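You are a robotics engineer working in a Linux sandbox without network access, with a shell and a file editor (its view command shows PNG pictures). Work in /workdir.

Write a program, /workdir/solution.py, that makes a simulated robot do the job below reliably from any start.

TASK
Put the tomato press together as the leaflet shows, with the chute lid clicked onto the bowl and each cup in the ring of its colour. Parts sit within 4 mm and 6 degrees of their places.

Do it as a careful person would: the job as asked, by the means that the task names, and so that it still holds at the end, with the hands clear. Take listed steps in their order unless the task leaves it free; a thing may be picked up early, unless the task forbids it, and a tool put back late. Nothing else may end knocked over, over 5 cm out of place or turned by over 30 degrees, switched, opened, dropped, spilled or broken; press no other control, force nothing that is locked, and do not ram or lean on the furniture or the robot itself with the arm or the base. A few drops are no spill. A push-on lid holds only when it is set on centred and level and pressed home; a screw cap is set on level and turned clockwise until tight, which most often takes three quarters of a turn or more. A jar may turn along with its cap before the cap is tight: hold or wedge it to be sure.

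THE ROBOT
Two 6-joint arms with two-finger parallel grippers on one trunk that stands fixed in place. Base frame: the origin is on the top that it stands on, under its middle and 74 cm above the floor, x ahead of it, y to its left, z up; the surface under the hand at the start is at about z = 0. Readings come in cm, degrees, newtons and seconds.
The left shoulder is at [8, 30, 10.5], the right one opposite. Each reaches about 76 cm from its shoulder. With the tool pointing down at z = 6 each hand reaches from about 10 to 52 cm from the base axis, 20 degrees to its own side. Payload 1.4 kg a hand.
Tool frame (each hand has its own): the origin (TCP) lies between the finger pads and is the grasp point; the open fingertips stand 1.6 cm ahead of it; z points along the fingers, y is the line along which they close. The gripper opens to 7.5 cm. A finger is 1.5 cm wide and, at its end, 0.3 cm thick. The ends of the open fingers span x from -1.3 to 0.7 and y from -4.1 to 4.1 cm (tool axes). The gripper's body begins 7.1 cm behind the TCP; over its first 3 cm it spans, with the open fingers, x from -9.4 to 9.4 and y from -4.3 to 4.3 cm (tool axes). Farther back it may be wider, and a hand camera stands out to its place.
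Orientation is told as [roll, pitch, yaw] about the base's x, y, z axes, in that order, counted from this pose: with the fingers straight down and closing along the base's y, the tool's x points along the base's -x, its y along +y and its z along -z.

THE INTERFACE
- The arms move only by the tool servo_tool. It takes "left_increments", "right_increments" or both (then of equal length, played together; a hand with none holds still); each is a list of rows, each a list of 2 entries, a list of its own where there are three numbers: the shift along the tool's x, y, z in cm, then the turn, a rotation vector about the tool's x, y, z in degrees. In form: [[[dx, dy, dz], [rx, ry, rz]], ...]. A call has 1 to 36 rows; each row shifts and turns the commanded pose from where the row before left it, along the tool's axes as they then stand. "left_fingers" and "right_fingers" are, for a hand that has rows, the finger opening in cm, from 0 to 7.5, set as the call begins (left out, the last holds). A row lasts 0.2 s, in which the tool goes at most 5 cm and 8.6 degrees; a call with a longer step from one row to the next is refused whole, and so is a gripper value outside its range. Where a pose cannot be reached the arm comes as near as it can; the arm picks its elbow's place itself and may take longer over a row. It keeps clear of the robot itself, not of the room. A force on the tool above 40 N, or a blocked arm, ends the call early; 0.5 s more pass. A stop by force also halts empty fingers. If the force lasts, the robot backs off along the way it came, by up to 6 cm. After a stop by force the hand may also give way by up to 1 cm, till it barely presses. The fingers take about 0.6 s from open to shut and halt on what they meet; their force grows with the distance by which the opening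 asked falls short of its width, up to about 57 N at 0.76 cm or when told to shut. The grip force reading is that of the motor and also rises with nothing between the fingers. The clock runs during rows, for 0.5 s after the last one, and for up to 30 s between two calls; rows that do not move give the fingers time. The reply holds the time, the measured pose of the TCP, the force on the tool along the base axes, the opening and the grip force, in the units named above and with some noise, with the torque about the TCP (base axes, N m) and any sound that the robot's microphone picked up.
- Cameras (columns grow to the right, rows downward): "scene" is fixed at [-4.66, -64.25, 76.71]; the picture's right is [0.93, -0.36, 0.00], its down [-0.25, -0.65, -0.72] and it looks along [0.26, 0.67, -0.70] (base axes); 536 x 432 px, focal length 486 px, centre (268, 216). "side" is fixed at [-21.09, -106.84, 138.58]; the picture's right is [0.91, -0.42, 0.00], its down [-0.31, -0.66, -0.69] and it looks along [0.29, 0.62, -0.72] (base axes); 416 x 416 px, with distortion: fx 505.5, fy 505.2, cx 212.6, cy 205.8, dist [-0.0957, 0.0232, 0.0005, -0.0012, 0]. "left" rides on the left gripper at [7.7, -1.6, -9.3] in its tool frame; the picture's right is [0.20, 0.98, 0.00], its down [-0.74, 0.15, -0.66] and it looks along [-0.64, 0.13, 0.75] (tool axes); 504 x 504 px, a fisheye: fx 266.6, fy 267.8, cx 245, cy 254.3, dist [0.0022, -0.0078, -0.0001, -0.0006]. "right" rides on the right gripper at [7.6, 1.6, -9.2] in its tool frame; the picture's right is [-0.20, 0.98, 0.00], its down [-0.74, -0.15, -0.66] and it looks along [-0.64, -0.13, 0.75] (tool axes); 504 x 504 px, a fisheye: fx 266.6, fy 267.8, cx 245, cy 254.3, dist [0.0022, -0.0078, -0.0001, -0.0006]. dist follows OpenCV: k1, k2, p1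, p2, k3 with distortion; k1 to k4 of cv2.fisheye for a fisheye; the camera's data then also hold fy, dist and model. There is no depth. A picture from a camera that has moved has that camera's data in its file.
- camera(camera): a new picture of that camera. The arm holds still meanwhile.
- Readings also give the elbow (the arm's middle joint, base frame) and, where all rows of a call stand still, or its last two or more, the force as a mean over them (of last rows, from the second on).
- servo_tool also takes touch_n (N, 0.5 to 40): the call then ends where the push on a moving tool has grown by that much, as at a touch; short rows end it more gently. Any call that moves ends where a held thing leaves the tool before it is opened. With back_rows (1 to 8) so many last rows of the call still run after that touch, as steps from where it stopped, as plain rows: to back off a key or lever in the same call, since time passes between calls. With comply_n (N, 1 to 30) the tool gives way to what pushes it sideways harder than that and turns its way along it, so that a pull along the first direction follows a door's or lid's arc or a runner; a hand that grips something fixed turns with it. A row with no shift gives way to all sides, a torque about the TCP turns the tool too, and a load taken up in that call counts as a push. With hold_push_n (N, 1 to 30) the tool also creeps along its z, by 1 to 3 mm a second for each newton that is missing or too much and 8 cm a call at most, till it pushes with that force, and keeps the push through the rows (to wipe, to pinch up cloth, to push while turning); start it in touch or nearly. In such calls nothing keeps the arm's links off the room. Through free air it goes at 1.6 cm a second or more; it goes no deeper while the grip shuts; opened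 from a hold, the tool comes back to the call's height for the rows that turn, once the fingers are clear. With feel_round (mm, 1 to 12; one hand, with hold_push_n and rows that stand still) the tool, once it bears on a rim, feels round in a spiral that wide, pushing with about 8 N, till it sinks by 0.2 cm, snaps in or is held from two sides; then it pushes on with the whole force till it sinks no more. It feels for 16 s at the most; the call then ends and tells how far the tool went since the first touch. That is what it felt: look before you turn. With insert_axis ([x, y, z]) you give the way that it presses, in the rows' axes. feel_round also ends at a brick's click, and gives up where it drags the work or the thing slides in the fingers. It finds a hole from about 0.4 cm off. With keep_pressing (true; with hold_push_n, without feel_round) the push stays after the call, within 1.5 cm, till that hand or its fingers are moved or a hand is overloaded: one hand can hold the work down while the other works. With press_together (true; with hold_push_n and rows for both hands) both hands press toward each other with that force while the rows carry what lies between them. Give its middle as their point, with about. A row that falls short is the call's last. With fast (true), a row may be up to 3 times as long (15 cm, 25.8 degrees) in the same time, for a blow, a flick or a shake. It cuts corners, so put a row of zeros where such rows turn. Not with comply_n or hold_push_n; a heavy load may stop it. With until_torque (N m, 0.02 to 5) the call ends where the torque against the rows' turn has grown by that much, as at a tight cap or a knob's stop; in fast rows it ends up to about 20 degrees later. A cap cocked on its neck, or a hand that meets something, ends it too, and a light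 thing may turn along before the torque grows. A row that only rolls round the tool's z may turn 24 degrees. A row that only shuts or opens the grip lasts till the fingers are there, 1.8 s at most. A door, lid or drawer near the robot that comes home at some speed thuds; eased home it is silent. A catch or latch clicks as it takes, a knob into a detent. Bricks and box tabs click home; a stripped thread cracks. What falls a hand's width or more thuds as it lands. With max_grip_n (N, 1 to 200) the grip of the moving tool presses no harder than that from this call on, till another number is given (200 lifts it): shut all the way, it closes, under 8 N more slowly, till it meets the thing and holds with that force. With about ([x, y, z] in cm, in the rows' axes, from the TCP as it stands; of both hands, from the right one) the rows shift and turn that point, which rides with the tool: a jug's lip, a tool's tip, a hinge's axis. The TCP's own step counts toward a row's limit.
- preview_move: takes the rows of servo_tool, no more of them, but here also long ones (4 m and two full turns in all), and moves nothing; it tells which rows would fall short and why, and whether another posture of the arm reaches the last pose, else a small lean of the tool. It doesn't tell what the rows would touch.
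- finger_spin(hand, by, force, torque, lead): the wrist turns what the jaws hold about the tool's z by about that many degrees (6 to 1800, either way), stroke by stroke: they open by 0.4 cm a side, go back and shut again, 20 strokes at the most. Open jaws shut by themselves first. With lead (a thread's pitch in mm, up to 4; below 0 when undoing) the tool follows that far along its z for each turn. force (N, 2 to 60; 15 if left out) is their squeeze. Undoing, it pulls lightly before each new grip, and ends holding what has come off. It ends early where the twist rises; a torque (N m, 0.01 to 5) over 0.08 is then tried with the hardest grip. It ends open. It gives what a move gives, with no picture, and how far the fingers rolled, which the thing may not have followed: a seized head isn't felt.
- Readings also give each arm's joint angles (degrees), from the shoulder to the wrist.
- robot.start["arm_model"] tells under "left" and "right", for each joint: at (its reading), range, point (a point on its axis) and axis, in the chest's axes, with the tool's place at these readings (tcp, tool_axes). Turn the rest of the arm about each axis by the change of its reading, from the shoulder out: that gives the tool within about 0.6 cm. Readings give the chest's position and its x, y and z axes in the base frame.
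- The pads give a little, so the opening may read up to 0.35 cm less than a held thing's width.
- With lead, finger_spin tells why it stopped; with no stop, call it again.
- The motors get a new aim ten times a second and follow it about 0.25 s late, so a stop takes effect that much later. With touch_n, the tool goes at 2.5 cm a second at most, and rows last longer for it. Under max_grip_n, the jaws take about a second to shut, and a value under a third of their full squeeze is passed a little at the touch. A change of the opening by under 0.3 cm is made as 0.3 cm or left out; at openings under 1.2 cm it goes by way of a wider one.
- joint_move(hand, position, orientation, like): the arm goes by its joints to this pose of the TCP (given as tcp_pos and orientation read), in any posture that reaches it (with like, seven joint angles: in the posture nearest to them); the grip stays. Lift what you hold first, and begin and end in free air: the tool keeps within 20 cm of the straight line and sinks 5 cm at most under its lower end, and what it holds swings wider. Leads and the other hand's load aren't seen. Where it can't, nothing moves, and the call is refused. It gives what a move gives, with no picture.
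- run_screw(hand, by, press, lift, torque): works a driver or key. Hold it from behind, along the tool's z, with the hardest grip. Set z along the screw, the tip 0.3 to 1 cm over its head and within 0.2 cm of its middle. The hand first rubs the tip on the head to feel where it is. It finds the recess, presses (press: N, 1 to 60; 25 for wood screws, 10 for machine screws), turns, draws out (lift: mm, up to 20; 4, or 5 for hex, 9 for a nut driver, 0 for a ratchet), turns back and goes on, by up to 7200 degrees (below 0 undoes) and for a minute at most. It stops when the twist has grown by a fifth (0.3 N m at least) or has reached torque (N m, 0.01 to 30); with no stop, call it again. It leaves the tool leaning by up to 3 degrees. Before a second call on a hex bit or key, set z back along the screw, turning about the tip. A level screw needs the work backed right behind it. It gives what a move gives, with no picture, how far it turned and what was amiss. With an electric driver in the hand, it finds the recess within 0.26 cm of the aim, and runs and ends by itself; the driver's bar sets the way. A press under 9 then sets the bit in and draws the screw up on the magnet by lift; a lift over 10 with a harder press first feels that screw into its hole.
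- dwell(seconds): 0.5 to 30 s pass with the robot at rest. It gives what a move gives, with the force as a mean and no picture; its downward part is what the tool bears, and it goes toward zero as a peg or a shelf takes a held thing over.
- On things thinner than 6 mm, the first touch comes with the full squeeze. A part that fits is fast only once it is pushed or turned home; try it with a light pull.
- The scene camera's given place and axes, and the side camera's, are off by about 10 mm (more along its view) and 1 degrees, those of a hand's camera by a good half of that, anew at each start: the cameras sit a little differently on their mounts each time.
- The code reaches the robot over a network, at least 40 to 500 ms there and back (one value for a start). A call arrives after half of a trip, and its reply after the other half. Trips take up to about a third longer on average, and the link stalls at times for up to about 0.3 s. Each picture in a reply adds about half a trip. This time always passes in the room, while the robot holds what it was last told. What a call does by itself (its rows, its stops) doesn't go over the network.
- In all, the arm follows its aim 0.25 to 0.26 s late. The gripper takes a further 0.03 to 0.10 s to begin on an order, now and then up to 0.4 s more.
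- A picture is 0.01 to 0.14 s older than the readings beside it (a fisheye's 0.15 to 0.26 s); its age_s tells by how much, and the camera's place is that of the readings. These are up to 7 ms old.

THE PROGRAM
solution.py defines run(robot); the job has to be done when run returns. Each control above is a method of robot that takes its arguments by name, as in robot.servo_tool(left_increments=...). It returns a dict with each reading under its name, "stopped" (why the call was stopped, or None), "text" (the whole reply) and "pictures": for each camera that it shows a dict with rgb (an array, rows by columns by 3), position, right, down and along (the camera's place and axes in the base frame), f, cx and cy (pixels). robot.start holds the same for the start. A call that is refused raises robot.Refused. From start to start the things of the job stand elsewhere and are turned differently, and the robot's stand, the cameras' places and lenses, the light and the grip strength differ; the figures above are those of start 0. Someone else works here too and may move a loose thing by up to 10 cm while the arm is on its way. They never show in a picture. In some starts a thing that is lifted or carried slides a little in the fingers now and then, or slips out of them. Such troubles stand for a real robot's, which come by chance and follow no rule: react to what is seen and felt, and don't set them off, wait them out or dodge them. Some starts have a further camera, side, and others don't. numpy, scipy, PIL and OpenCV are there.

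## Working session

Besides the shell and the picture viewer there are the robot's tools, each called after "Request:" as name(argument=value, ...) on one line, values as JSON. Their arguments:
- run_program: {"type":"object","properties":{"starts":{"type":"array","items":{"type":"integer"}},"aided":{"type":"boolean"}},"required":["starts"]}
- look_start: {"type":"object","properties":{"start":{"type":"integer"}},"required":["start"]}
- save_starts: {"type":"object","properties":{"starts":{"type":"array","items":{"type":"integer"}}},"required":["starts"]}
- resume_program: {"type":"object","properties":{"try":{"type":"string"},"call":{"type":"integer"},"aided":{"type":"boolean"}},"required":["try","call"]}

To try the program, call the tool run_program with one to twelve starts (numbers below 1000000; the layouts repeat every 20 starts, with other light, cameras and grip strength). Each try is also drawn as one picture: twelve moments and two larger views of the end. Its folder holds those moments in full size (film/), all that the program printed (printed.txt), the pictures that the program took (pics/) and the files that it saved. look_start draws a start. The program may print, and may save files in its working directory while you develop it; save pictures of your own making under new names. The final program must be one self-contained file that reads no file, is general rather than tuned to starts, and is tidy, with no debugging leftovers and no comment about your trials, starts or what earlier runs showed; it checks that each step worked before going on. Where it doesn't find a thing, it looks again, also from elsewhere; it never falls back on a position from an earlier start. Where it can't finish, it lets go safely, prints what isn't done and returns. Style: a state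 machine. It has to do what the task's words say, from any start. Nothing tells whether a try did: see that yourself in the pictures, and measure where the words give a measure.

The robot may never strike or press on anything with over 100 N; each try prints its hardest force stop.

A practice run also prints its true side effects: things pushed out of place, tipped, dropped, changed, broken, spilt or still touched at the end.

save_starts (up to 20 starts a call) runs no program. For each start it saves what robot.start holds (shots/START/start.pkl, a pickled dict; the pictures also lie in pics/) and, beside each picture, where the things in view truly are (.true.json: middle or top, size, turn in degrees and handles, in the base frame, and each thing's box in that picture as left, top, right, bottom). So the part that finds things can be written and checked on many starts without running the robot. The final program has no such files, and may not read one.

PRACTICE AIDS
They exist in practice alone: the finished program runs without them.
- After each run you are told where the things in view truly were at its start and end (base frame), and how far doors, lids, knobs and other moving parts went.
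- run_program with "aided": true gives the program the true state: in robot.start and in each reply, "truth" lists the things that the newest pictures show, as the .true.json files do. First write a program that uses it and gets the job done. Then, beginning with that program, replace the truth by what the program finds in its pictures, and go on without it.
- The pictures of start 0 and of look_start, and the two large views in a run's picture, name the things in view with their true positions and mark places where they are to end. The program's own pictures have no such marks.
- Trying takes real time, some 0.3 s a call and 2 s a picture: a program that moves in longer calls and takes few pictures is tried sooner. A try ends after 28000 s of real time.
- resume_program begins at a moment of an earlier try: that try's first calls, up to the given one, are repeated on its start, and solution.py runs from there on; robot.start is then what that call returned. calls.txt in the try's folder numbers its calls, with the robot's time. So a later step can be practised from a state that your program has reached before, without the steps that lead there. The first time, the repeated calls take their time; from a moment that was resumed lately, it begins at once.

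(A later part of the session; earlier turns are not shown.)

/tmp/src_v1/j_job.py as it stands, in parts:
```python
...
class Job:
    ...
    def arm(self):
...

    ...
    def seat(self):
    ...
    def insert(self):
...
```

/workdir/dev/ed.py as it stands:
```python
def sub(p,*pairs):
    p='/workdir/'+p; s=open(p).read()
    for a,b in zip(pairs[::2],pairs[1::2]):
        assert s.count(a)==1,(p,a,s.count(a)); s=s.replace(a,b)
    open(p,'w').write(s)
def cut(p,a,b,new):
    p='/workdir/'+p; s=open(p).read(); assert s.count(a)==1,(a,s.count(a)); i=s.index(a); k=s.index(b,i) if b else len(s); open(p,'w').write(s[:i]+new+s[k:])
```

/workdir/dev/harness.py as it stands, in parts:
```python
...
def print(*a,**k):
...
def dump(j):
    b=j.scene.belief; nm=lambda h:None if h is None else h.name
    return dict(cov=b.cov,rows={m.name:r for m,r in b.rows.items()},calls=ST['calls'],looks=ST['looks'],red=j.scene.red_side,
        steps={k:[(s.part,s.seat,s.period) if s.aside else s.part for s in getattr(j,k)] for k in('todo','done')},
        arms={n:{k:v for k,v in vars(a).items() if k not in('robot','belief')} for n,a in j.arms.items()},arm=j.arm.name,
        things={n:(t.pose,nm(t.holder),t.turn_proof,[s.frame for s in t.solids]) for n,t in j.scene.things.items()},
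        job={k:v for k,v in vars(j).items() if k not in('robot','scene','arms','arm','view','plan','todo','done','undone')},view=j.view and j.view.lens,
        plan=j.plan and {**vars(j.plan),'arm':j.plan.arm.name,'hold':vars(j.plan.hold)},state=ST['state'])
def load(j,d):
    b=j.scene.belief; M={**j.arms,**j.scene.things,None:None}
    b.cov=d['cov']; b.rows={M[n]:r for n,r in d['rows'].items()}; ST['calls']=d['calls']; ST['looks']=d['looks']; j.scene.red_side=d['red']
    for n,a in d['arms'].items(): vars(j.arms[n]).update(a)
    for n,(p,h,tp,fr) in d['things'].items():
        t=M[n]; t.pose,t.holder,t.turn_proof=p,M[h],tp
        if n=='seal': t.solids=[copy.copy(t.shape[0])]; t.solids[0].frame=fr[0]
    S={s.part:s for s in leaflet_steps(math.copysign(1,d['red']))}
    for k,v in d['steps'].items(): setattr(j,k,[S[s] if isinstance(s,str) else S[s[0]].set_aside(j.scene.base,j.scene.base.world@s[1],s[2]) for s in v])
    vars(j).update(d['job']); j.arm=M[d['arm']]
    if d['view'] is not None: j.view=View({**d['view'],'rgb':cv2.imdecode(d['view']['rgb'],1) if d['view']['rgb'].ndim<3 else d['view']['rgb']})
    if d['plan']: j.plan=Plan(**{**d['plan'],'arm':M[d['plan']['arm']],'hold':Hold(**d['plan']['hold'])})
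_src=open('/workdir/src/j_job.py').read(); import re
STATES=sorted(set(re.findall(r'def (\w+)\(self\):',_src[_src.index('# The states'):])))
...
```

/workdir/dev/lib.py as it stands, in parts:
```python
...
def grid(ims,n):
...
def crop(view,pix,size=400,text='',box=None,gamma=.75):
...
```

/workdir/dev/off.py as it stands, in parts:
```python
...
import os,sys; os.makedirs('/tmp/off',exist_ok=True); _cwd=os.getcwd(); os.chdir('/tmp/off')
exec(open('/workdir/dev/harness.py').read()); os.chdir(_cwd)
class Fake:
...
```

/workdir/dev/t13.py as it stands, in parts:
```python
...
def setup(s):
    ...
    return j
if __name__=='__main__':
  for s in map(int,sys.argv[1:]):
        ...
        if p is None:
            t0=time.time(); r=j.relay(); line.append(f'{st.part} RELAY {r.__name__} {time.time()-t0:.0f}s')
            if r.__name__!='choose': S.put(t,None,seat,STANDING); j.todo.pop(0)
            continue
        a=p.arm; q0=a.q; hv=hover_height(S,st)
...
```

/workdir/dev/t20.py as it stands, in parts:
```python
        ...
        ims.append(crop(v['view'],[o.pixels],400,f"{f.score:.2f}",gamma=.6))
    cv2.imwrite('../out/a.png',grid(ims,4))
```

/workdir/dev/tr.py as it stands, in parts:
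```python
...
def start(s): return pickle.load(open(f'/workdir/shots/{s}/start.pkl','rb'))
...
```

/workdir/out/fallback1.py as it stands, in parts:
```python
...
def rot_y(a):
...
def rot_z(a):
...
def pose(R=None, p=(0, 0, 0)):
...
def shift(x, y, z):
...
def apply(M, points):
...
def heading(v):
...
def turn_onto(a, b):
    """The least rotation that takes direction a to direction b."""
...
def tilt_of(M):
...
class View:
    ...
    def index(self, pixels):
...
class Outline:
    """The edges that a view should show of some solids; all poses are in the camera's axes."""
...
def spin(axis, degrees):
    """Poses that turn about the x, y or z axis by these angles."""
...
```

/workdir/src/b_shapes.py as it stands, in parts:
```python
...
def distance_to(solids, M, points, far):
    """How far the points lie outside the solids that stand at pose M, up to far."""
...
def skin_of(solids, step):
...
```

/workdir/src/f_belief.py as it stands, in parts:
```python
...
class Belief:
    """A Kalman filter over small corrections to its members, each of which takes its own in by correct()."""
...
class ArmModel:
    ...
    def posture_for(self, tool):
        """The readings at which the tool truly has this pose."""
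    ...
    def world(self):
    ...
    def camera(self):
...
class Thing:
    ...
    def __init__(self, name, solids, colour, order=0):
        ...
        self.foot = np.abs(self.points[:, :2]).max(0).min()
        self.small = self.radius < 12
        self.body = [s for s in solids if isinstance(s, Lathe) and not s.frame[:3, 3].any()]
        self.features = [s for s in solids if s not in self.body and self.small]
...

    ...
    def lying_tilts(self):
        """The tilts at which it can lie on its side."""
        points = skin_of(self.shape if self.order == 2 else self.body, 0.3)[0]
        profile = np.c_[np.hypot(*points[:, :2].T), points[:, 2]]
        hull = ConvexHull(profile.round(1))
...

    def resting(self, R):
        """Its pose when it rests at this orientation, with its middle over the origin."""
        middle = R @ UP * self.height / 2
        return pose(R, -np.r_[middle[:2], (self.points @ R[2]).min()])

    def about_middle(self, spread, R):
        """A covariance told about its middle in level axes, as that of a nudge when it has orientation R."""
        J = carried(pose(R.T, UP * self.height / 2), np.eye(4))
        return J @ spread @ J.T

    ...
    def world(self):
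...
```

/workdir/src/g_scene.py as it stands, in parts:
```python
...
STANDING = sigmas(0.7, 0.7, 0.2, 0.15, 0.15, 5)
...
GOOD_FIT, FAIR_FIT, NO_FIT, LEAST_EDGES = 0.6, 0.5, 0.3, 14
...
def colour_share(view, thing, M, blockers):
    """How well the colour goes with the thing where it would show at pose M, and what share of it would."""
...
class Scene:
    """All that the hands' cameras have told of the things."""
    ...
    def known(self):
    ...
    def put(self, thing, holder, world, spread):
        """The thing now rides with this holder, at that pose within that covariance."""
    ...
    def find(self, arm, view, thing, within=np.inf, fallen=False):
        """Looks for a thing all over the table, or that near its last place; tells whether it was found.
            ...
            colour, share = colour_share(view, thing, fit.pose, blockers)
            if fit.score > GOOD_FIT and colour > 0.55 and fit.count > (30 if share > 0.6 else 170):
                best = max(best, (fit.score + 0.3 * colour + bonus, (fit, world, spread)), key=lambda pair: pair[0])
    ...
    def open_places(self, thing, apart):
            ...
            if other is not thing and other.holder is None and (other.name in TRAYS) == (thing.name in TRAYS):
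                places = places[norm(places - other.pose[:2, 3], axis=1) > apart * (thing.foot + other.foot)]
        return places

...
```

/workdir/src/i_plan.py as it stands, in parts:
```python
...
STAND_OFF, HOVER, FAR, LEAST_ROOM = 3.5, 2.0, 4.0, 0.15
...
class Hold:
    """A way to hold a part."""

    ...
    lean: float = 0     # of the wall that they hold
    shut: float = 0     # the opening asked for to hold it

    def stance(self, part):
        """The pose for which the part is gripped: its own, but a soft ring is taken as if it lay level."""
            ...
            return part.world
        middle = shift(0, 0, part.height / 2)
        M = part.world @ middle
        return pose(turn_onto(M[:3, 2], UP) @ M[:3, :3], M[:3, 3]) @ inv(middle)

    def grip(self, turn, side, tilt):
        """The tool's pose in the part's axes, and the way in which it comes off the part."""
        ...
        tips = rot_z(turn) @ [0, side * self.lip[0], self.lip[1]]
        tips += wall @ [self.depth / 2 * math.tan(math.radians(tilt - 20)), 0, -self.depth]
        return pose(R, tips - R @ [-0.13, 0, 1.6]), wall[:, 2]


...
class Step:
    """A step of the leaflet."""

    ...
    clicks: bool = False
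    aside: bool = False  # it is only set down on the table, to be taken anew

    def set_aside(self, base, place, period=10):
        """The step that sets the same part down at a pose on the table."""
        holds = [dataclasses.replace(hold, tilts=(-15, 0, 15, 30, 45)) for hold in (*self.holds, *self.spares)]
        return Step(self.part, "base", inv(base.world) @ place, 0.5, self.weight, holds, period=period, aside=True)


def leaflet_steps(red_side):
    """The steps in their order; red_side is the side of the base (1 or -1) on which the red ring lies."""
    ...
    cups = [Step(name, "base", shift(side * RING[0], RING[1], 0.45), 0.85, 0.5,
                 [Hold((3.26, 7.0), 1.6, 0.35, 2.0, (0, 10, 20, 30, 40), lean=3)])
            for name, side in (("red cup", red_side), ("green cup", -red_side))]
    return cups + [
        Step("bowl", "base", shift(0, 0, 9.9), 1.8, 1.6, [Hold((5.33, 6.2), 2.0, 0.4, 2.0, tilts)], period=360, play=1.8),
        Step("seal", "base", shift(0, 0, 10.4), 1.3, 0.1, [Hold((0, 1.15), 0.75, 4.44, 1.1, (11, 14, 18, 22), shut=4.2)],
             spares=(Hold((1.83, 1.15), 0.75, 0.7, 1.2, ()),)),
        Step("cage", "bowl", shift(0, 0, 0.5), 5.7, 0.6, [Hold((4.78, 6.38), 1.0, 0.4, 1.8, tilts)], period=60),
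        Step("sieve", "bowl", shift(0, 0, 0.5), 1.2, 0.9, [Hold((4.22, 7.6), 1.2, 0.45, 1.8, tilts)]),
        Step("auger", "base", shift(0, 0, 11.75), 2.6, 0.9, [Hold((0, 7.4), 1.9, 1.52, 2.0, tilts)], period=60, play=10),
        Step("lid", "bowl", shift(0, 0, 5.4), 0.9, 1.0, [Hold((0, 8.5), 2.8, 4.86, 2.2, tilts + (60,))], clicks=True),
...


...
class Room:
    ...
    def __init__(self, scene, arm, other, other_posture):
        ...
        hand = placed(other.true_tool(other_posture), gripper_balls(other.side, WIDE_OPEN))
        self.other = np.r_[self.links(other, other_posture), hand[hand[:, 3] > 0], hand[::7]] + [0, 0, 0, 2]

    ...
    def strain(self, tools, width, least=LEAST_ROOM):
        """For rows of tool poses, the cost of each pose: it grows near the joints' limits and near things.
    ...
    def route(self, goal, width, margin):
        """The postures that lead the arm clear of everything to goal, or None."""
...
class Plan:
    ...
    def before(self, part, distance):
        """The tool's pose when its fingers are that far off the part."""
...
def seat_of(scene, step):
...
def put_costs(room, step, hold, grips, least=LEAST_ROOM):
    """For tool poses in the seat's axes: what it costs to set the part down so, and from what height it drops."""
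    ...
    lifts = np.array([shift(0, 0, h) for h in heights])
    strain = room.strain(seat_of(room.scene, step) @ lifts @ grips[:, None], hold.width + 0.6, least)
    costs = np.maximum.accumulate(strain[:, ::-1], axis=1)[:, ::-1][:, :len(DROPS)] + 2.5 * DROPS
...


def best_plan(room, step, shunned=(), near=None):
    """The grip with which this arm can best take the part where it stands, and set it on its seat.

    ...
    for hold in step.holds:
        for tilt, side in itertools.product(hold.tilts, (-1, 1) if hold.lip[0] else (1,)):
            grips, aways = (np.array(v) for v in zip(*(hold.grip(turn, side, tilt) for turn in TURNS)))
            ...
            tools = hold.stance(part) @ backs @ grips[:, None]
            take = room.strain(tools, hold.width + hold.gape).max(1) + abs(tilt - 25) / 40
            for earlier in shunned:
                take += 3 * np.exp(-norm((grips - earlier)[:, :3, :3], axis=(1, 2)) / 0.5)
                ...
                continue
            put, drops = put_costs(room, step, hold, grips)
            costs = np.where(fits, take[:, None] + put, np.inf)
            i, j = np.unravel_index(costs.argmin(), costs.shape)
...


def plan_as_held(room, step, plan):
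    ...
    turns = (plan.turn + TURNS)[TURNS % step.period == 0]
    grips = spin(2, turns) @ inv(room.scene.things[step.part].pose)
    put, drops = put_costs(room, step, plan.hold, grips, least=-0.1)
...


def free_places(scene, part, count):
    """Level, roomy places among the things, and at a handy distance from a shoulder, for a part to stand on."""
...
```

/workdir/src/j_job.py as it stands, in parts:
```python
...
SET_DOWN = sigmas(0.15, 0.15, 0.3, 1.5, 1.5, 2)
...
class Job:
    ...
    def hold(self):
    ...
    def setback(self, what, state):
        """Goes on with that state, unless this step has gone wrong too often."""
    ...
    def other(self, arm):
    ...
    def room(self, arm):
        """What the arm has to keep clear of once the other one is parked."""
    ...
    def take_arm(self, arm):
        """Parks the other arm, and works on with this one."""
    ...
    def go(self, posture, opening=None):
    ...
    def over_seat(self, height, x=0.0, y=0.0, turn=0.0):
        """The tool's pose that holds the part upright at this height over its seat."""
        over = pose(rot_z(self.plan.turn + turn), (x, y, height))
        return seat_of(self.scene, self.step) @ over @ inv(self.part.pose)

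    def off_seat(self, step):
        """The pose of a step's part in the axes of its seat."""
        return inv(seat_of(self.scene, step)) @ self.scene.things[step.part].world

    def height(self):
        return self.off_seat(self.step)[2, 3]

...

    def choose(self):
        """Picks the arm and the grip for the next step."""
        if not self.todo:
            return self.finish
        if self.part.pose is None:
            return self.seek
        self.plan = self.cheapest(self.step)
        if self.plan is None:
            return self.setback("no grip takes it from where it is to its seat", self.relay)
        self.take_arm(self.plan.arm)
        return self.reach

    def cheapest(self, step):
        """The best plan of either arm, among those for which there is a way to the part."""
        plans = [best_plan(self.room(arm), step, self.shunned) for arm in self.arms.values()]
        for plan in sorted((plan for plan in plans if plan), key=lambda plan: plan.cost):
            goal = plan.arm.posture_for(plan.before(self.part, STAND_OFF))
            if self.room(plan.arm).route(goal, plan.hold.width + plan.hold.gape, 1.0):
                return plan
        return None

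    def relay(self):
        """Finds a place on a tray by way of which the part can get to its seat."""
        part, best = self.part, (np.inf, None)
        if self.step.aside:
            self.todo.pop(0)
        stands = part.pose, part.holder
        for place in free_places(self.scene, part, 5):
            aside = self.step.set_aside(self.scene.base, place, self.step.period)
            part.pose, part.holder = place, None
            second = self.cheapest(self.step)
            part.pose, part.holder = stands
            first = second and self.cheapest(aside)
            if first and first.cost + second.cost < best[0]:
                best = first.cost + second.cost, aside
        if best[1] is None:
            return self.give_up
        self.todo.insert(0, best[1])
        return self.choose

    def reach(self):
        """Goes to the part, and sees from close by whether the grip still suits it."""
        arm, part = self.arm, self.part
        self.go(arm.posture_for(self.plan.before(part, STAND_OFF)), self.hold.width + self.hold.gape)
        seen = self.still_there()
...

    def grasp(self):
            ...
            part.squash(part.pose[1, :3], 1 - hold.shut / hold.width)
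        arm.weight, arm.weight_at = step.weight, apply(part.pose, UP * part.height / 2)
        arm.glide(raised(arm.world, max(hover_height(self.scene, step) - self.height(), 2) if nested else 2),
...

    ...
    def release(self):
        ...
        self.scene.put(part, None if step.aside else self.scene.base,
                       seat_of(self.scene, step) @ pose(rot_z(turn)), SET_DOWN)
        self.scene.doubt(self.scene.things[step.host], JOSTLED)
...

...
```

View /workdir/out/a.png

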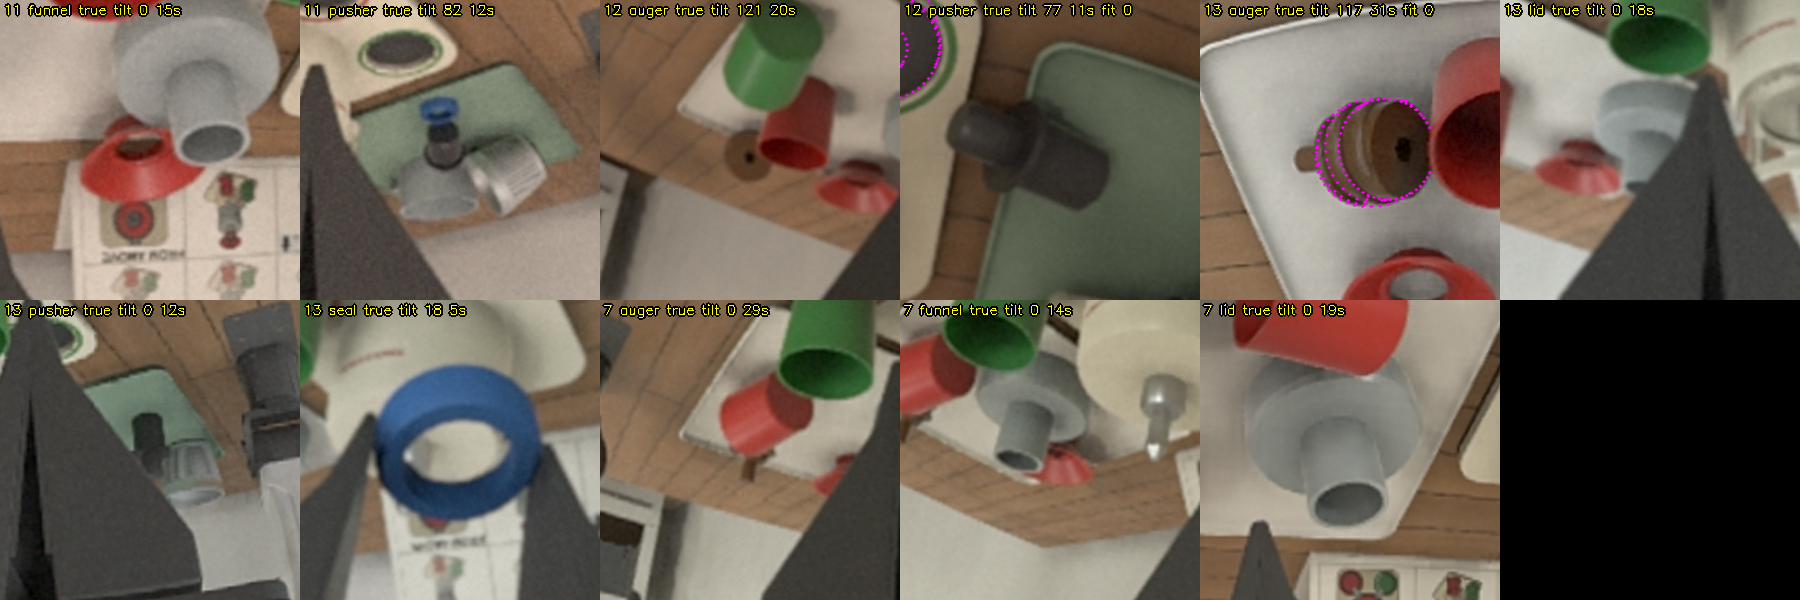

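```bash
cd /workdir/dev && cat > t19.py <<'E'
from off import *
f=f'/workdir/runs/017_start{sys.argv[1]}/fell_{sys.argv[2]}.pkl'
d=pickle.load(open(f,'rb')); j=Job(Fake()); load(j,d); t=j.scene.things[d['part']]; T=d['truth']; print(T['centre'],T['tilt'])
ims=[]; _l=locate
def locate(view,solids,M,spread,bl=(),**k):
    r=_l(view,solids,M,spread,bl,**k); W=j.arm.camera@r.pose; c=colour_share(view,t,r.pose,bl)
    print(f'{r.score:.2f}/{r.count:.0f} m{r.merit:.1f} col {c[0]:.2f} {c[1]:.2f}',apply(W,[0,0,t.height/2]),round(tilt_of(W)))
    p=Outline(view,solids,r.pose,bl,200).pixels
    if len(p): ims.append(crop(view,[p],250,f'{r.score:.2f}'))
    return r
j.scene.find(j.arm,j.view,t,np.inf,True); cv2.imwrite('../out/a.png',grid(ims,5))
E
python t19.py 12 pusher
```

```text
[23.6, 32.8, 3.1] 77Traceback (most recent call last):
  File "/workdir/dev/t19.py", line 11, in <module>
    j.scene.find(j.arm,j.view,t,np.inf,True); cv2.imwrite('../out/a.png',grid(ims,5))
                                                                         ~~~~^^^^^^^
  File "<string>", line 9, in grid
    return _nx.concatenate(arrs, 0, dtype=dtype, casting=casting)
           ~~~~~~~~~~~~~~~^^^^^^^^^^^^^^^^^^^^^^^^^^^^^^^^^^^^^^^
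ValueError: need at least one array to concatenate
```

View /workdir/out/a.png

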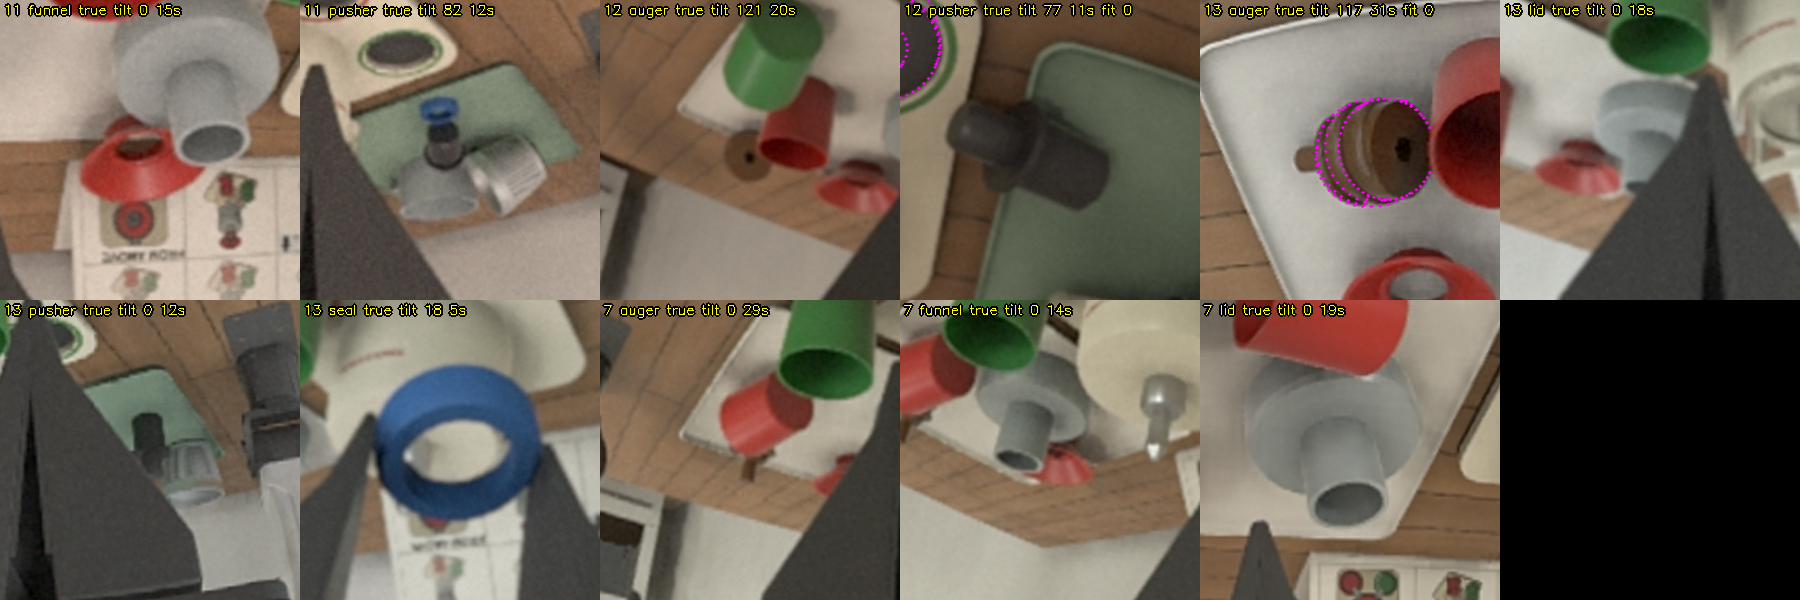

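```bash
cd /workdir/dev && sed -i 's/^j.scene.find/import off; off.locate=locate\nj.scene.find/' t19.py && python t19.py 12 pusher
```

```text
[23.6, 32.8, 3.1] 77
0.66/88 m9.0 col 0.79 1.00 [19.24 24.17  4.93] 0
0.53/50 m5.5 col 0.62 0.78 [19.82 14.47  4.36] 0
0.66/88 m7.9 col 0.78 1.00 [19.24 24.17  4.95] 0
0.70/88 m14.4 col 0.77 1.00 [19.1  24.2   5.23] 3
0.58/49 m6.1 col 0.62 0.82 [19.95 14.31  4.18] 4
0.69/86 m12.6 col 0.74 1.00 [19.09 24.23  5.25] 3
0.72/75 m13.8 col 0.70 1.00 [24.21 31.84  2.66] 78
0.45/55 m4.2 col 0.39 0.88 [21.94 12.07  2.34] 82
0.67/50 m6.1 col 0.57 0.79 [20.97 13.94  3.69] 126
0.63/51 m5.1 col 0.58 0.89 [21.19 13.4   3.32] 126
```

```bash
cd /workdir/dev && python - <<'E'
from ed import *
sub('src/f_belief.py',"        self.small = self.radius < 12\n","        self.middle = (self.points.min(0) + self.points.max(0)) / 2\n        self.small = self.radius < 12\n",
'''        middle = R @ UP * self.height / 2
        return pose(R, -np.r_[middle[:2], (self.points @ R[2]).min()])''','''        return pose(R, -np.r_[R[:2] @ self.middle, (self.points @ R[2]).min()])''',
"pose(R.T, UP * self.height / 2)","pose(R.T, self.middle)",
'''        points = skin_of(self.shape if self.order == 2 else self.body, 0.3)[0]
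''','''        points = skin_of([s for s in self.shape if s in self.body or isinstance(s, Rib)], 0.3)[0]
''')
sub('src/g_scene.py',"norm(places - other.pose[:2, 3], axis=1) > apart * (thing.foot + other.foot)]","norm(places - apply(other.pose, other.middle)[:2], axis=1) > apart * (thing.foot + other.foot)]",
"colour > 0.55 and fit.count > (30 if share > 0.6 else 170):","colour > 0.55 and (fit.score - NO_FIT) * fit.count > (9 if share > 0.6 else 55):")
sub('src/i_plan.py',
'''    shut: float = 0     # the opening asked for to hold it
''','''    shut: float = 0     # the opening asked for to hold it
    slant: bool = False  # the fingers come and go along their own length, and not along the wall
''',
'''        middle = shift(0, 0, part.height / 2)
''','''        middle = shift(*part.middle)
''',
'''        tips += wall @ [self.depth / 2 * math.tan(math.radians(tilt - 20)), 0, -self.depth]
        return pose(R, tips - R @ [-0.13, 0, 1.6]), wall[:, 2]
''','''        beyond = self.depth / 2 * math.tan(math.radians(np.clip(tilt - 20, -80, 80)))
        tips += wall @ [np.clip(beyond, -1.2, 1.2), 0, -self.depth]
        away = -R[:, 2] / max(math.cos(math.radians(tilt)), 0.7) if self.slant else wall[:, 2]
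        return pose(R, tips - R @ [-0.13, 0, 1.6]), away

    def for_setting_aside(self):
        """The same hold at all the tilts that may help to set a part down elsewhere, or to stand it up."""
        tilts = (-15, 0, 15, 30, 45) if self.shut else (-30, -15, 0, 15, 30, 45, 55) if self.lip[0] else range(-45, 121, 15)
        return dataclasses.replace(self, tilts=tuple(tilts), slant=not self.shut)
''',
'''    aside: bool = False  # it is only set down on the table, to be taken anew

    def set_aside(self, base, place, period=10):
        """The step that sets the same part down at a pose on the table."""
        holds = [dataclasses.replace(hold, tilts=(-15, 0, 15, 30, 45)) for hold in (*self.holds, *self.spares)]
        return Step(self.part, "base", inv(base.world) @ place, 0.5, self.weight, holds, period=period, aside=True)
''','''    aside: bool = False  # it is only set down on the table, to be taken anew
    rest: np.ndarray = dataclasses.field(default_factory=pose)  # how it lies on its seat, if it is not to stand

    def set_aside(self, base, place, **options):
        """The step that sets the same part down at a place on the table."""
        holds = [hold.for_setting_aside() for hold in (*self.holds, *self.spares)]
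        return Step(self.part, "base", inv(base.world) @ place, 0.5, self.weight, holds, aside=True, **options)
''',
"hand[::7]] + [0, 0, 0, 2]","hand[::7]] + [0, 0, 0, 4]",
"put, drops = put_costs(room, step, hold, grips)\n","put, drops = put_costs(room, step, hold, step.rest @ grips)\n",
"grips = spin(2, turns) @ inv(room","grips = spin(2, turns) @ step.rest @ inv(room",
'''        for tilt, side in itertools.product(hold.tilts, (-1, 1) if hold.lip[0] else (1,)):''','''        for tilt, side in itertools.product(hold.tilts, (-1, 1) if hold.lip[0] else (1,)):''',
"+ abs(tilt - 25) / 40\n","+ abs(tilt - 25) / 40\n")
cut('src/j_job.py','    def relay(self):','    def reach(self):','''    def cost(self, step, start=None):
        """What a step costs, with its part where it is or at another pose on the table."""
        part = self.part
        stands = part.pose, part.holder
        if start is not None:
            part.pose, part.holder = start, None
        plan = self.cheapest(step)
        part.pose, part.holder = stands
        return plan.cost if plan else np.inf

    def stopovers(self):
        """Places for the part, each with the cost of going on from there: upright ones, then lying ones."""
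        step, part, base = self.step, self.part, self.scene.base
        fallen = tilt_of(part.world) > 30
        places = [(self.cost(step, place), place) for place in free_places(self.scene, part, 5)]
        places = sorted((pair for pair in places if np.isfinite(pair[0])), key=lambda pair: pair[0])
        yield [(cost, step.set_aside(base, place, period=10 if fallen else step.period)) for cost, place in places]
        for _, place in places if fallen else ():
            rests = [part.resting(rot_z(turn) @ part.world[:3, :3]) for turn in range(0, 360, 45)]
            yield [(self.cost(step.set_aside(base, place), place @ rest),
                    step.set_aside(base, place, period=360, rest=rest)) for rest in rests]

    def relay(self):
        """Finds a place on the table by way of which the part can get to its seat."""
        if self.step.aside:
            self.todo.pop(0)
        for stopovers in self.stopovers():
            costs = [onward + self.cost(aside) if np.isfinite(onward) else np.inf for onward, aside in stopovers]
            if np.isfinite(costs).any():
                self.todo.insert(0, stopovers[np.argmin(costs)][1])
                return self.choose
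        return self.give_up

''')
sub('src/j_job.py',"return seat_of(self.scene, self.step) @ over @ inv(self.part.pose)","return seat_of(self.scene, self.step) @ over @ self.step.rest @ inv(self.part.pose)",
"@ self.scene.things[step.part].world\n","@ self.scene.things[step.part].world @ inv(step.rest)\n",
"seat_of(self.scene, step) @ pose(rot_z(turn)), SET_DOWN)","seat_of(self.scene, step) @ pose(rot_z(turn)) @ step.rest, SET_DOWN)",
"apply(part.pose, UP * part.height / 2)","apply(part.pose, part.middle)")
sub('dev/harness.py',"[(s.part,s.seat,s.period) if","[(s.part,s.seat,s.period,s.rest) if","j.scene.base.world@s[1],s[2])","j.scene.base.world@s[1],period=s[2],rest=s[3] if len(s)>3 else np.eye(4))")
E
cat > t20.py <<'E'
# offline coverage of lying parts
from t13 import *
from multiprocessing import Pool
def one(a):
    name,seed=a; rng=np.random.default_rng(seed); s=int(rng.integers(20)); j=setup(s); S=j.scene; t0=time.time()
    while j.step.part!=name:
        S.put(j.part,None,seat_of(S,j.step),STANDING); j.todo.pop(0)
    t=j.part
    if t.pose is None: return None
    p0=t.world[:2,3]
    for k in range(200):
        tilt=rng.choice(t.lying_tilts()[::-1][:1 if name!='pusher' else 2][-1:] if name in('auger','lid') and rng.random()<.7 else t.lying_tilts()[:1])
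        W=pose(rot_z(rng.uniform(0,360)),[*(p0+rng.normal(size=2)*6),.3])@t.resting(rot_y(tilt)@rot_z(rng.uniform(0,360)))
        P=apply(W,t.points)
        if all(distance_to([x for x in o.solids if x.drawn],o.world,P,3).min()>0 for o in S.known() if o is not t) and P[:,0].min()>10: break
    S.put(t,None,W,STANDING); c=apply(W,t.middle); line=f'{name} s{s} at {c[0]:.0f},{c[1]:.0f} tilt {tilt:.0f} top-> {heading(W[:,2]):.0f}:'
    for hop in range(4):
        p=j.cheapest(j.step)
        if p is None:
            if j.relay().__name__!='choose': return line+f' FAIL {time.time()-t0:.0f}s'
            p=j.cheapest(j.step)
        st=j.step; line+=f" {p.arm.name[0]}{tilt_of(p.grip@pose(TOOL_DOWN)):.0f}h{st.holds.index(p.hold)}{'L' if tilt_of(st.rest)>30 else 'A' if st.aside else 'S'} c{p.cost:.0f}"
        if not st.aside: break
        S.put(t,None,seat_of(S,st)@pose(rot_z(p.turn))@st.rest,STANDING); j.todo.pop(0)
    return line+f' {time.time()-t0:.0f}s'
if __name__=='__main__':
    for r in Pool(2).imap(one,[(n.replace('_',' '),k) for n in sys.argv[2:] for k in range(int(sys.argv[1]))]):
        if r: print(r,flush=True)
E
export OMP_NUM_THREADS=1 OPENBLAS_NUM_THREADS=1; time timeout 570 python t20.py 8 pusher auger red_cup sieve
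```

```text
pusher s17 at 27,42 tilt 82 top-> 97: l50h0S c9 1s
pusher s9 at 24,28 tilt 82 top-> -18: l60h0S c10 1s
pusher s16 at 26,-4 tilt 82 top-> -98: r45h0A c12 r40h0S c7 19s
pusher s16 at 16,-10 tilt 82 top-> 156: r60h0A c10 r40h0S c7 17s
pusher s14 at 30,12 tilt 82 top-> -176: r40h0S c10 2s
pusher s13 at 19,40 tilt 82 top-> -69: l50h0S c10 1s
pusher s8 at 25,57 tilt 82 top-> 119: l60h0S c11 1s
pusher s18 at 20,41 tilt 82 top-> -37: l50h0S c9 1s
auger s17 at 13,-28 tilt 118 top-> -97: FAIL 44s
auger s9 at 16,-26 tilt 90 top-> 52: r50h0S c7 1s
auger s16 at 19,-59 tilt 118 top-> -67: FAIL 46s
auger s16 at 29,-76 tilt 118 top-> 155: FAIL 42s
auger s14 at 14,-56 tilt 118 top-> 53: FAIL 45s
auger s13 at 28,-29 tilt 90 top-> -174: l90h0L c12 l50h0S c7 23s
auger s8 at 18,-9 tilt 118 top-> 158: FAIL 42s
auger s18 at 16,-17 tilt 118 top-> 35: FAIL 44s
red cup s17 at 30,-22 tilt 87 top-> 97: FAIL 63s
red cup s9 at 23,-17 tilt 87 top-> -76: FAIL 16s
red cup s16 at 18,-59 tilt 87 top-> -123: FAIL 28s
red cup s16 at 15,-60 tilt 87 top-> 85: FAIL 29s
red cup s14 at 32,-55 tilt 87 top-> -164: r40h0S c8 1s
red cup s13 at 24,-21 tilt 87 top-> -69: r40h0S c8 1s
red cup s8 at 15,-20 tilt 87 top-> 124: FAIL 75s
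red cup s18 at 25,-19 tilt 87 top-> -37: FAIL 82s
sieve s17 at 30,65 tilt 81 top-> -40: l30h0S c9 2s
sieve s9 at 20,46 tilt 81 top-> -99: FAIL 113s
sieve s16 at 33,10 tilt 81 top-> -123: l45h0A c5 r30h0S c8 25s
sieve s16 at 30,8 tilt 81 top-> 85: l30h0A c4 r30h0S c8 25s
sieve s14 at 33,22 tilt 81 top-> -176: r40h0S c10 1s
sieve s13 at 23,45 tilt 81 top-> -0: FAIL 84s
sieve s8 at 23,69 tilt 81 top-> 119: FAIL 95s
sieve s18 at 25,59 tilt 81 top-> 168: l30h0S c9 2s
real	8m33.034s
user	14m56.406s
sys	0m1.527s
```

```bash
cd /workdir/dev && python - <<'E'
from ed import *
sub('src/i_plan.py',
'''    rest: np.ndarray = dataclasses.field(default_factory=pose)  # how it lies on its seat, if it is not to stand

    def set_aside(self, base, place, **options):
        """The step that sets the same part down at a place on the table."""''','''
    def set_aside(self, base, place, period=10):
        """The step that sets the same part down at a pose on the table."""''',
"aside=True, **options)","period=period, aside=True)",
"step.rest @ grips","grips","spin(2, turns) @ step.rest @ inv(room","spin(2, turns) @ inv(room",
"room.strain(seat_of(room.scene, step) @ lifts @ grips[:, None]","room.strain(lifts @ seat_of(room.scene, step) @ grips[:, None]",
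'''        tilts = (-15, 0, 15, 30, 45) if self.shut else (-30, -15, 0, 15, 30, 45, 55) if self.lip[0] else range(-45, 121, 15)
        return dataclasses.replace(self, tilts=tuple(tilts), slant=not self.shut)
''','''        tilts = range(-15, 46, 15) if self.shut or self.lip[0] else range(-45, 121, 15)
        return dataclasses.replace(self, tilts=tilts, slant=not self.shut)
''',
"holds = [hold.for_setting_aside() for hold in (*self.holds, *self.spares)]","holds = [hold.for_setting_aside() for hold in self.holds] + list(self.spares)",
"np.clip(beyond, -1.2, 1.2)","np.clip(beyond, -1.2, 1.2)",
'''                 [Hold((3.26, 7.0), 1.6, 0.35, 2.0, (0, 10, 20, 30, 40), lean=3)])''','''                 [Hold((3.26, 7.0), 1.6, 0.35, 2.0, (0, 10, 20, 30, 40), lean=3)],
                 spares=[Hold((0, 7.0), 3.0, 6.5, 1.0, range(45, 121, 15), slant=True)])''',
"spares=(Hold((1.83, 1.15), 0.75, 0.7, 1.2, ()),)),","spares=[Hold((1.83, 1.15), 0.75, 0.7, 1.2, range(-15, 46, 15))]),",
"[Hold((4.22, 7.6), 1.2, 0.45, 1.8, tilts)]),","[Hold((4.22, 7.6), 1.2, 0.45, 1.8, tilts)], spares=[edgewise(4.22, 7.6)]),",
"[Hold((4.78, 6.38), 1.0, 0.4, 1.8, tilts)], period=60),","[Hold((4.78, 6.38), 1.0, 0.4, 1.8, tilts)], spares=[edgewise(4.78, 6.38)], period=60),",
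"[Hold((5.33, 6.2), 2.0, 0.4, 2.0, tilts)], period=360","[Hold((5.33, 6.2), 2.0, 0.4, 2.0, tilts)], spares=[edgewise(5.33, 6.2)], period=360",
"[Hold((0, 7.4), 1.9, 1.52, 2.0, tilts)], period=60","[Hold((0, 7.4), 1.9, 1.52, 2.0, tilts)], spares=[Hold((0, 4.6), 2.4, 5.6, 1.8, range(60, 136, 15), slant=True)], period=60",
'''def leaflet_steps(red_side):''','''def edgewise(radius, height):
    """The hold on a wide rim for which the tool lies nearly in the rim's plane."""
    return Hold((radius, height), 0.6, 0.7, 2.4, (55, 65, 72), slant=True)


def leaflet_steps(red_side):''',
"        beyond = self.depth / 2 * math.tan(math.radians(np.clip(tilt - 20, -80, 80)))\n",
"        beyond = self.depth / 2 * math.tan(math.radians(tilt - 20)) if tilt < 55 else 1.2\n",
"np.clip(beyond, -1.2, 1.2)","max(beyond, -1.2)")
sub('src/j_job.py','''        over = pose(rot_z(self.plan.turn + turn), (x, y, height))
        return seat_of(self.scene, self.step) @ over @ self.step.rest @ inv(self.part.pose)''','''        seat = seat_of(self.scene, self.step) @ spin(2, self.plan.turn + turn)
        return shift(x, y, height) @ seat @ inv(self.part.pose)''',
"holds the part upright at this height over its seat","holds the part as it is to sit, at this height over its seat",
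" @ inv(step.rest)\n","\n"," @ step.rest, SET_DOWN",", SET_DOWN",
"        return self.off_seat(self.step)[2, 3]","        return self.part.world[2, 3] - seat_of(self.scene, self.step)[2, 3]")
cut('src/j_job.py','    def choose(self):','    def reach(self):','''    def choose(self):
        """Picks the arm and the grip for the next step."""
        self.todo = [step for step in self.todo if not step.aside]
        if not self.todo:
            return self.finish
        if self.part.pose is None:
            return self.seek
        self.plan = self.cheapest(self.step)
        return self.reach if self.plan else self.setback("no grip takes it from where it is to its seat", self.relay)

    def cheapest(self, step, start=None):
        """The best plan of either arm that has a way to the part, as it stands or if it stood at start."""
        part, stands = self.part, (self.part.pose, self.part.holder)
        if start is not None:
            part.pose, part.holder = start, None
        plans = filter(None, (best_plan(self.room(arm), step, self.shunned) for arm in self.arms.values()))
        best = next((plan for plan in sorted(plans, key=lambda plan: plan.cost) if self.room(plan.arm).route(
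            plan.arm.posture_for(plan.before(part, STAND_OFF)), plan.hold.width + plan.hold.gape, 1.0)), None)
        part.pose, part.holder = stands
        return best

    def stopovers(self, place):
        """The poses in which the part may be let go at a place: upright, leaning a little, or lying sideways."""
        part, tilt = self.part, tilt_of(self.part.world)
        if tilt < 35 or not part.lying_tilts():
            return [place], [], []
        outward = [heading((place - arm.root)[:2, 3]) for arm in self.arms.values()]
        lying = min(part.lying_tilts(), key=lambda lying: abs(lying - tilt))
        at = shift(*place[:3, 3])
        return ([place], [at @ part.resting(rot_z(turn) @ rot_y(part.rights_itself)) for turn in outward],
                [at @ part.resting(rot_z(turn + side) @ rot_y(lying)) for turn in outward for side in (-100, 100)])

    def relay(self):
        """Finds a pose on the table by way of which the part can get to its seat."""
        step, period = self.step, self.step.period if tilt_of(self.part.world) < 35 else 10
        onward = [(self.cheapest(step, place), place) for place in free_places(self.scene, self.part, 5)]
        onward = [(plan.cost, self.stopovers(place)) for plan, place in onward if plan]
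        for kind in range(3):
            asides = [(cost, step.set_aside(self.scene.base, stopover, period))
                      for cost, stopovers in onward[:5 if kind == 0 else 3] for stopover in stopovers[kind]]
            ways = [(cost + plan.cost, plan, aside) for cost, aside in asides if (plan := self.cheapest(aside))]
            if ways:
                _, self.plan, aside = min(ways, key=lambda way: way[0])
                self.todo.insert(0, aside)
                return self.reach
        return self.give_up

''')
sub('src/j_job.py','''        arm, part = self.arm, self.part
        self.go(arm.posture_for(self.plan.before''','''        arm, part = self.plan.arm, self.part
        self.take_arm(arm)
        self.go(arm.posture_for(self.plan.before''')
sub('src/f_belief.py',"        self.small = self.radius < 12\n","        self.small = self.radius < 12\n        self.rights_itself = min(0.6 * heading((self.middle[2], self.points[self.points[:, 2] < 0.1, 0].max())), 25)\n")
sub('dev/harness.py',"[(s.part,s.seat,s.period,s.rest) if","[(s.part,s.seat,s.period) if","period=s[2],rest=s[3] if len(s)>3 else np.eye(4))","s[2])")
sub('dev/t20.py',"!='choose': return line+f' FAIL {time.time()-t0:.0f}s'\n            p=j.cheapest(j.step)","!='reach': return line+f' FAIL {time.time()-t0:.0f}s'\n            p=j.plan",
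"{'L' if tilt_of(st.rest)>30 else 'A' if st.aside else 'S'}","{'L' if tilt_of(st.seat)>30 else 'T' if tilt_of(st.seat)>5 else 'A' if st.aside else 'S'}",
"S.put(t,None,seat_of(S,st)@pose(rot_z(p.turn))@st.rest,STANDING)","E=seat_of(S,st)@pose(rot_z(p.turn)); S.put(t,None,E if tilt_of(E)>30 else pose(turn_onto(E[:3,2],UP)@E[:3,:3],[*E[:2,3],.3]),STANDING)",
"rng.choice(t.lying_tilts()[::-1][:1 if name!='pusher' else 2][-1:] if name in('auger','lid') and rng.random()<.7 else t.lying_tilts()[:1])","t.lying_tilts()[-1 if name in('auger','lid') else 0]+0*rng.random()")
sub('dev/t13.py',"if r.__name__!='choose': S.put(t,None,seat,STANDING); j.todo.pop(0)\n            continue","if r.__name__!='reach': S.put(t,None,seat,STANDING); j.todo.pop(0); continue\n            st=j.step; seat=seat_of(S,st); p=j.plan")
E
export OMP_NUM_THREADS=1 OPENBLAS_NUM_THREADS=1; python -c "
from lib import *
S=Scene(Belief()); print({n:round(t.rights_itself) for n,t in S.things.items()})"; time timeout 570 python t20.py 8 auger red_cup sieve
```

```text
Traceback (most recent call last):
  File "<string>", line 3, in <module>
    S=Scene(Belief()); print({n:round(t.rights_itself) for n,t in S.things.items()})
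  File "/workdir/src/g_scene.py", line 130, in __init__
    self.things = {name: Thing(name, shape(), colour, order) for name, (shape, order, colour) in LOOKS.items()}
                         ~~~~~^^^^^^^^^^^^^^^^^^^^^^^^^^^^^^
  File "/workdir/src/f_belief.py", line 132, in __init__
    self.rights_itself = min(0.6 * heading((self.middle[2], self.points[self.points[:, 2] < 0.1, 0].max())), 25)
                                                            ~~~~~~~~~~~~~~~~~~~~~~~~~~~~~~~~~~~~~~~~~~~^^
ValueError: zero-size array to reduction operation maximum which has no identity
multiprocessing.pool.RemoteTraceback: 
"""
Traceback (most recent call last):
  File "/workdir/dev/t20.py", line 5, in one
    name,seed=a; rng=np.random.default_rng(seed); s=int(rng.integers(20)); j=setup(s); S=j.scene; t0=time.time()
                                                                             ~~~~~^^^
  File "/workdir/dev/t13.py", line 6, in setup
    j=Job(Fake(s)); j.todo=leaflet_steps(1); j.lookouts=None; tr=truth(s); S=j.scene
  File "/workdir/src/j_job.py", line 24, in __init__
    self.scene = Scene(belief)
                 ~~~~~^^^^^^^^
  File "/workdir/src/g_scene.py", line 130, in __init__
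    self.things = {name: Thing(name, shape(), colour, order) for name, (shape, order, colour) in LOOKS.items()}
                         ~~~~~^^^^^^^^^^^^^^^^^^^^^^^^^^^^^^
  File "/workdir/src/f_belief.py", line 132, in __init__
    self.rights_itself = min(0.6 * heading((self.middle[2], self.points[self.points[:, 2] < 0.1, 0].max())), 25)
                                                            ~~~~~~~~~~~~~~~~~~~~~~~~~~~~~~~~~~~~~~~~~~~^^
ValueError: zero-size array to reduction operation maximum which has no identity
"""

The above exception was the direct cause of the following exception:

Traceback (most recent call last):
  File "/workdir/dev/t20.py", line 27, in <module>
    for r in Pool(2).imap(one,[(n.replace('_',' '),k) for n in sys.argv[2:] for k in range(int(sys.argv[1]))]):
             ~~~~~~~~~~~~^^^^^^^^^^^^^^^^^^^^^^^^^^^^^^^^^^^^^^^^^^^^^^^^^^^^^^^^^^^^^^^^^^^^^^^^^^^^^^^^^^^^^
ValueError: zero-size array to reduction operation maximum which has no identity

real	0m1.254s
user	0m1.009s
sys	0m0.160s
```

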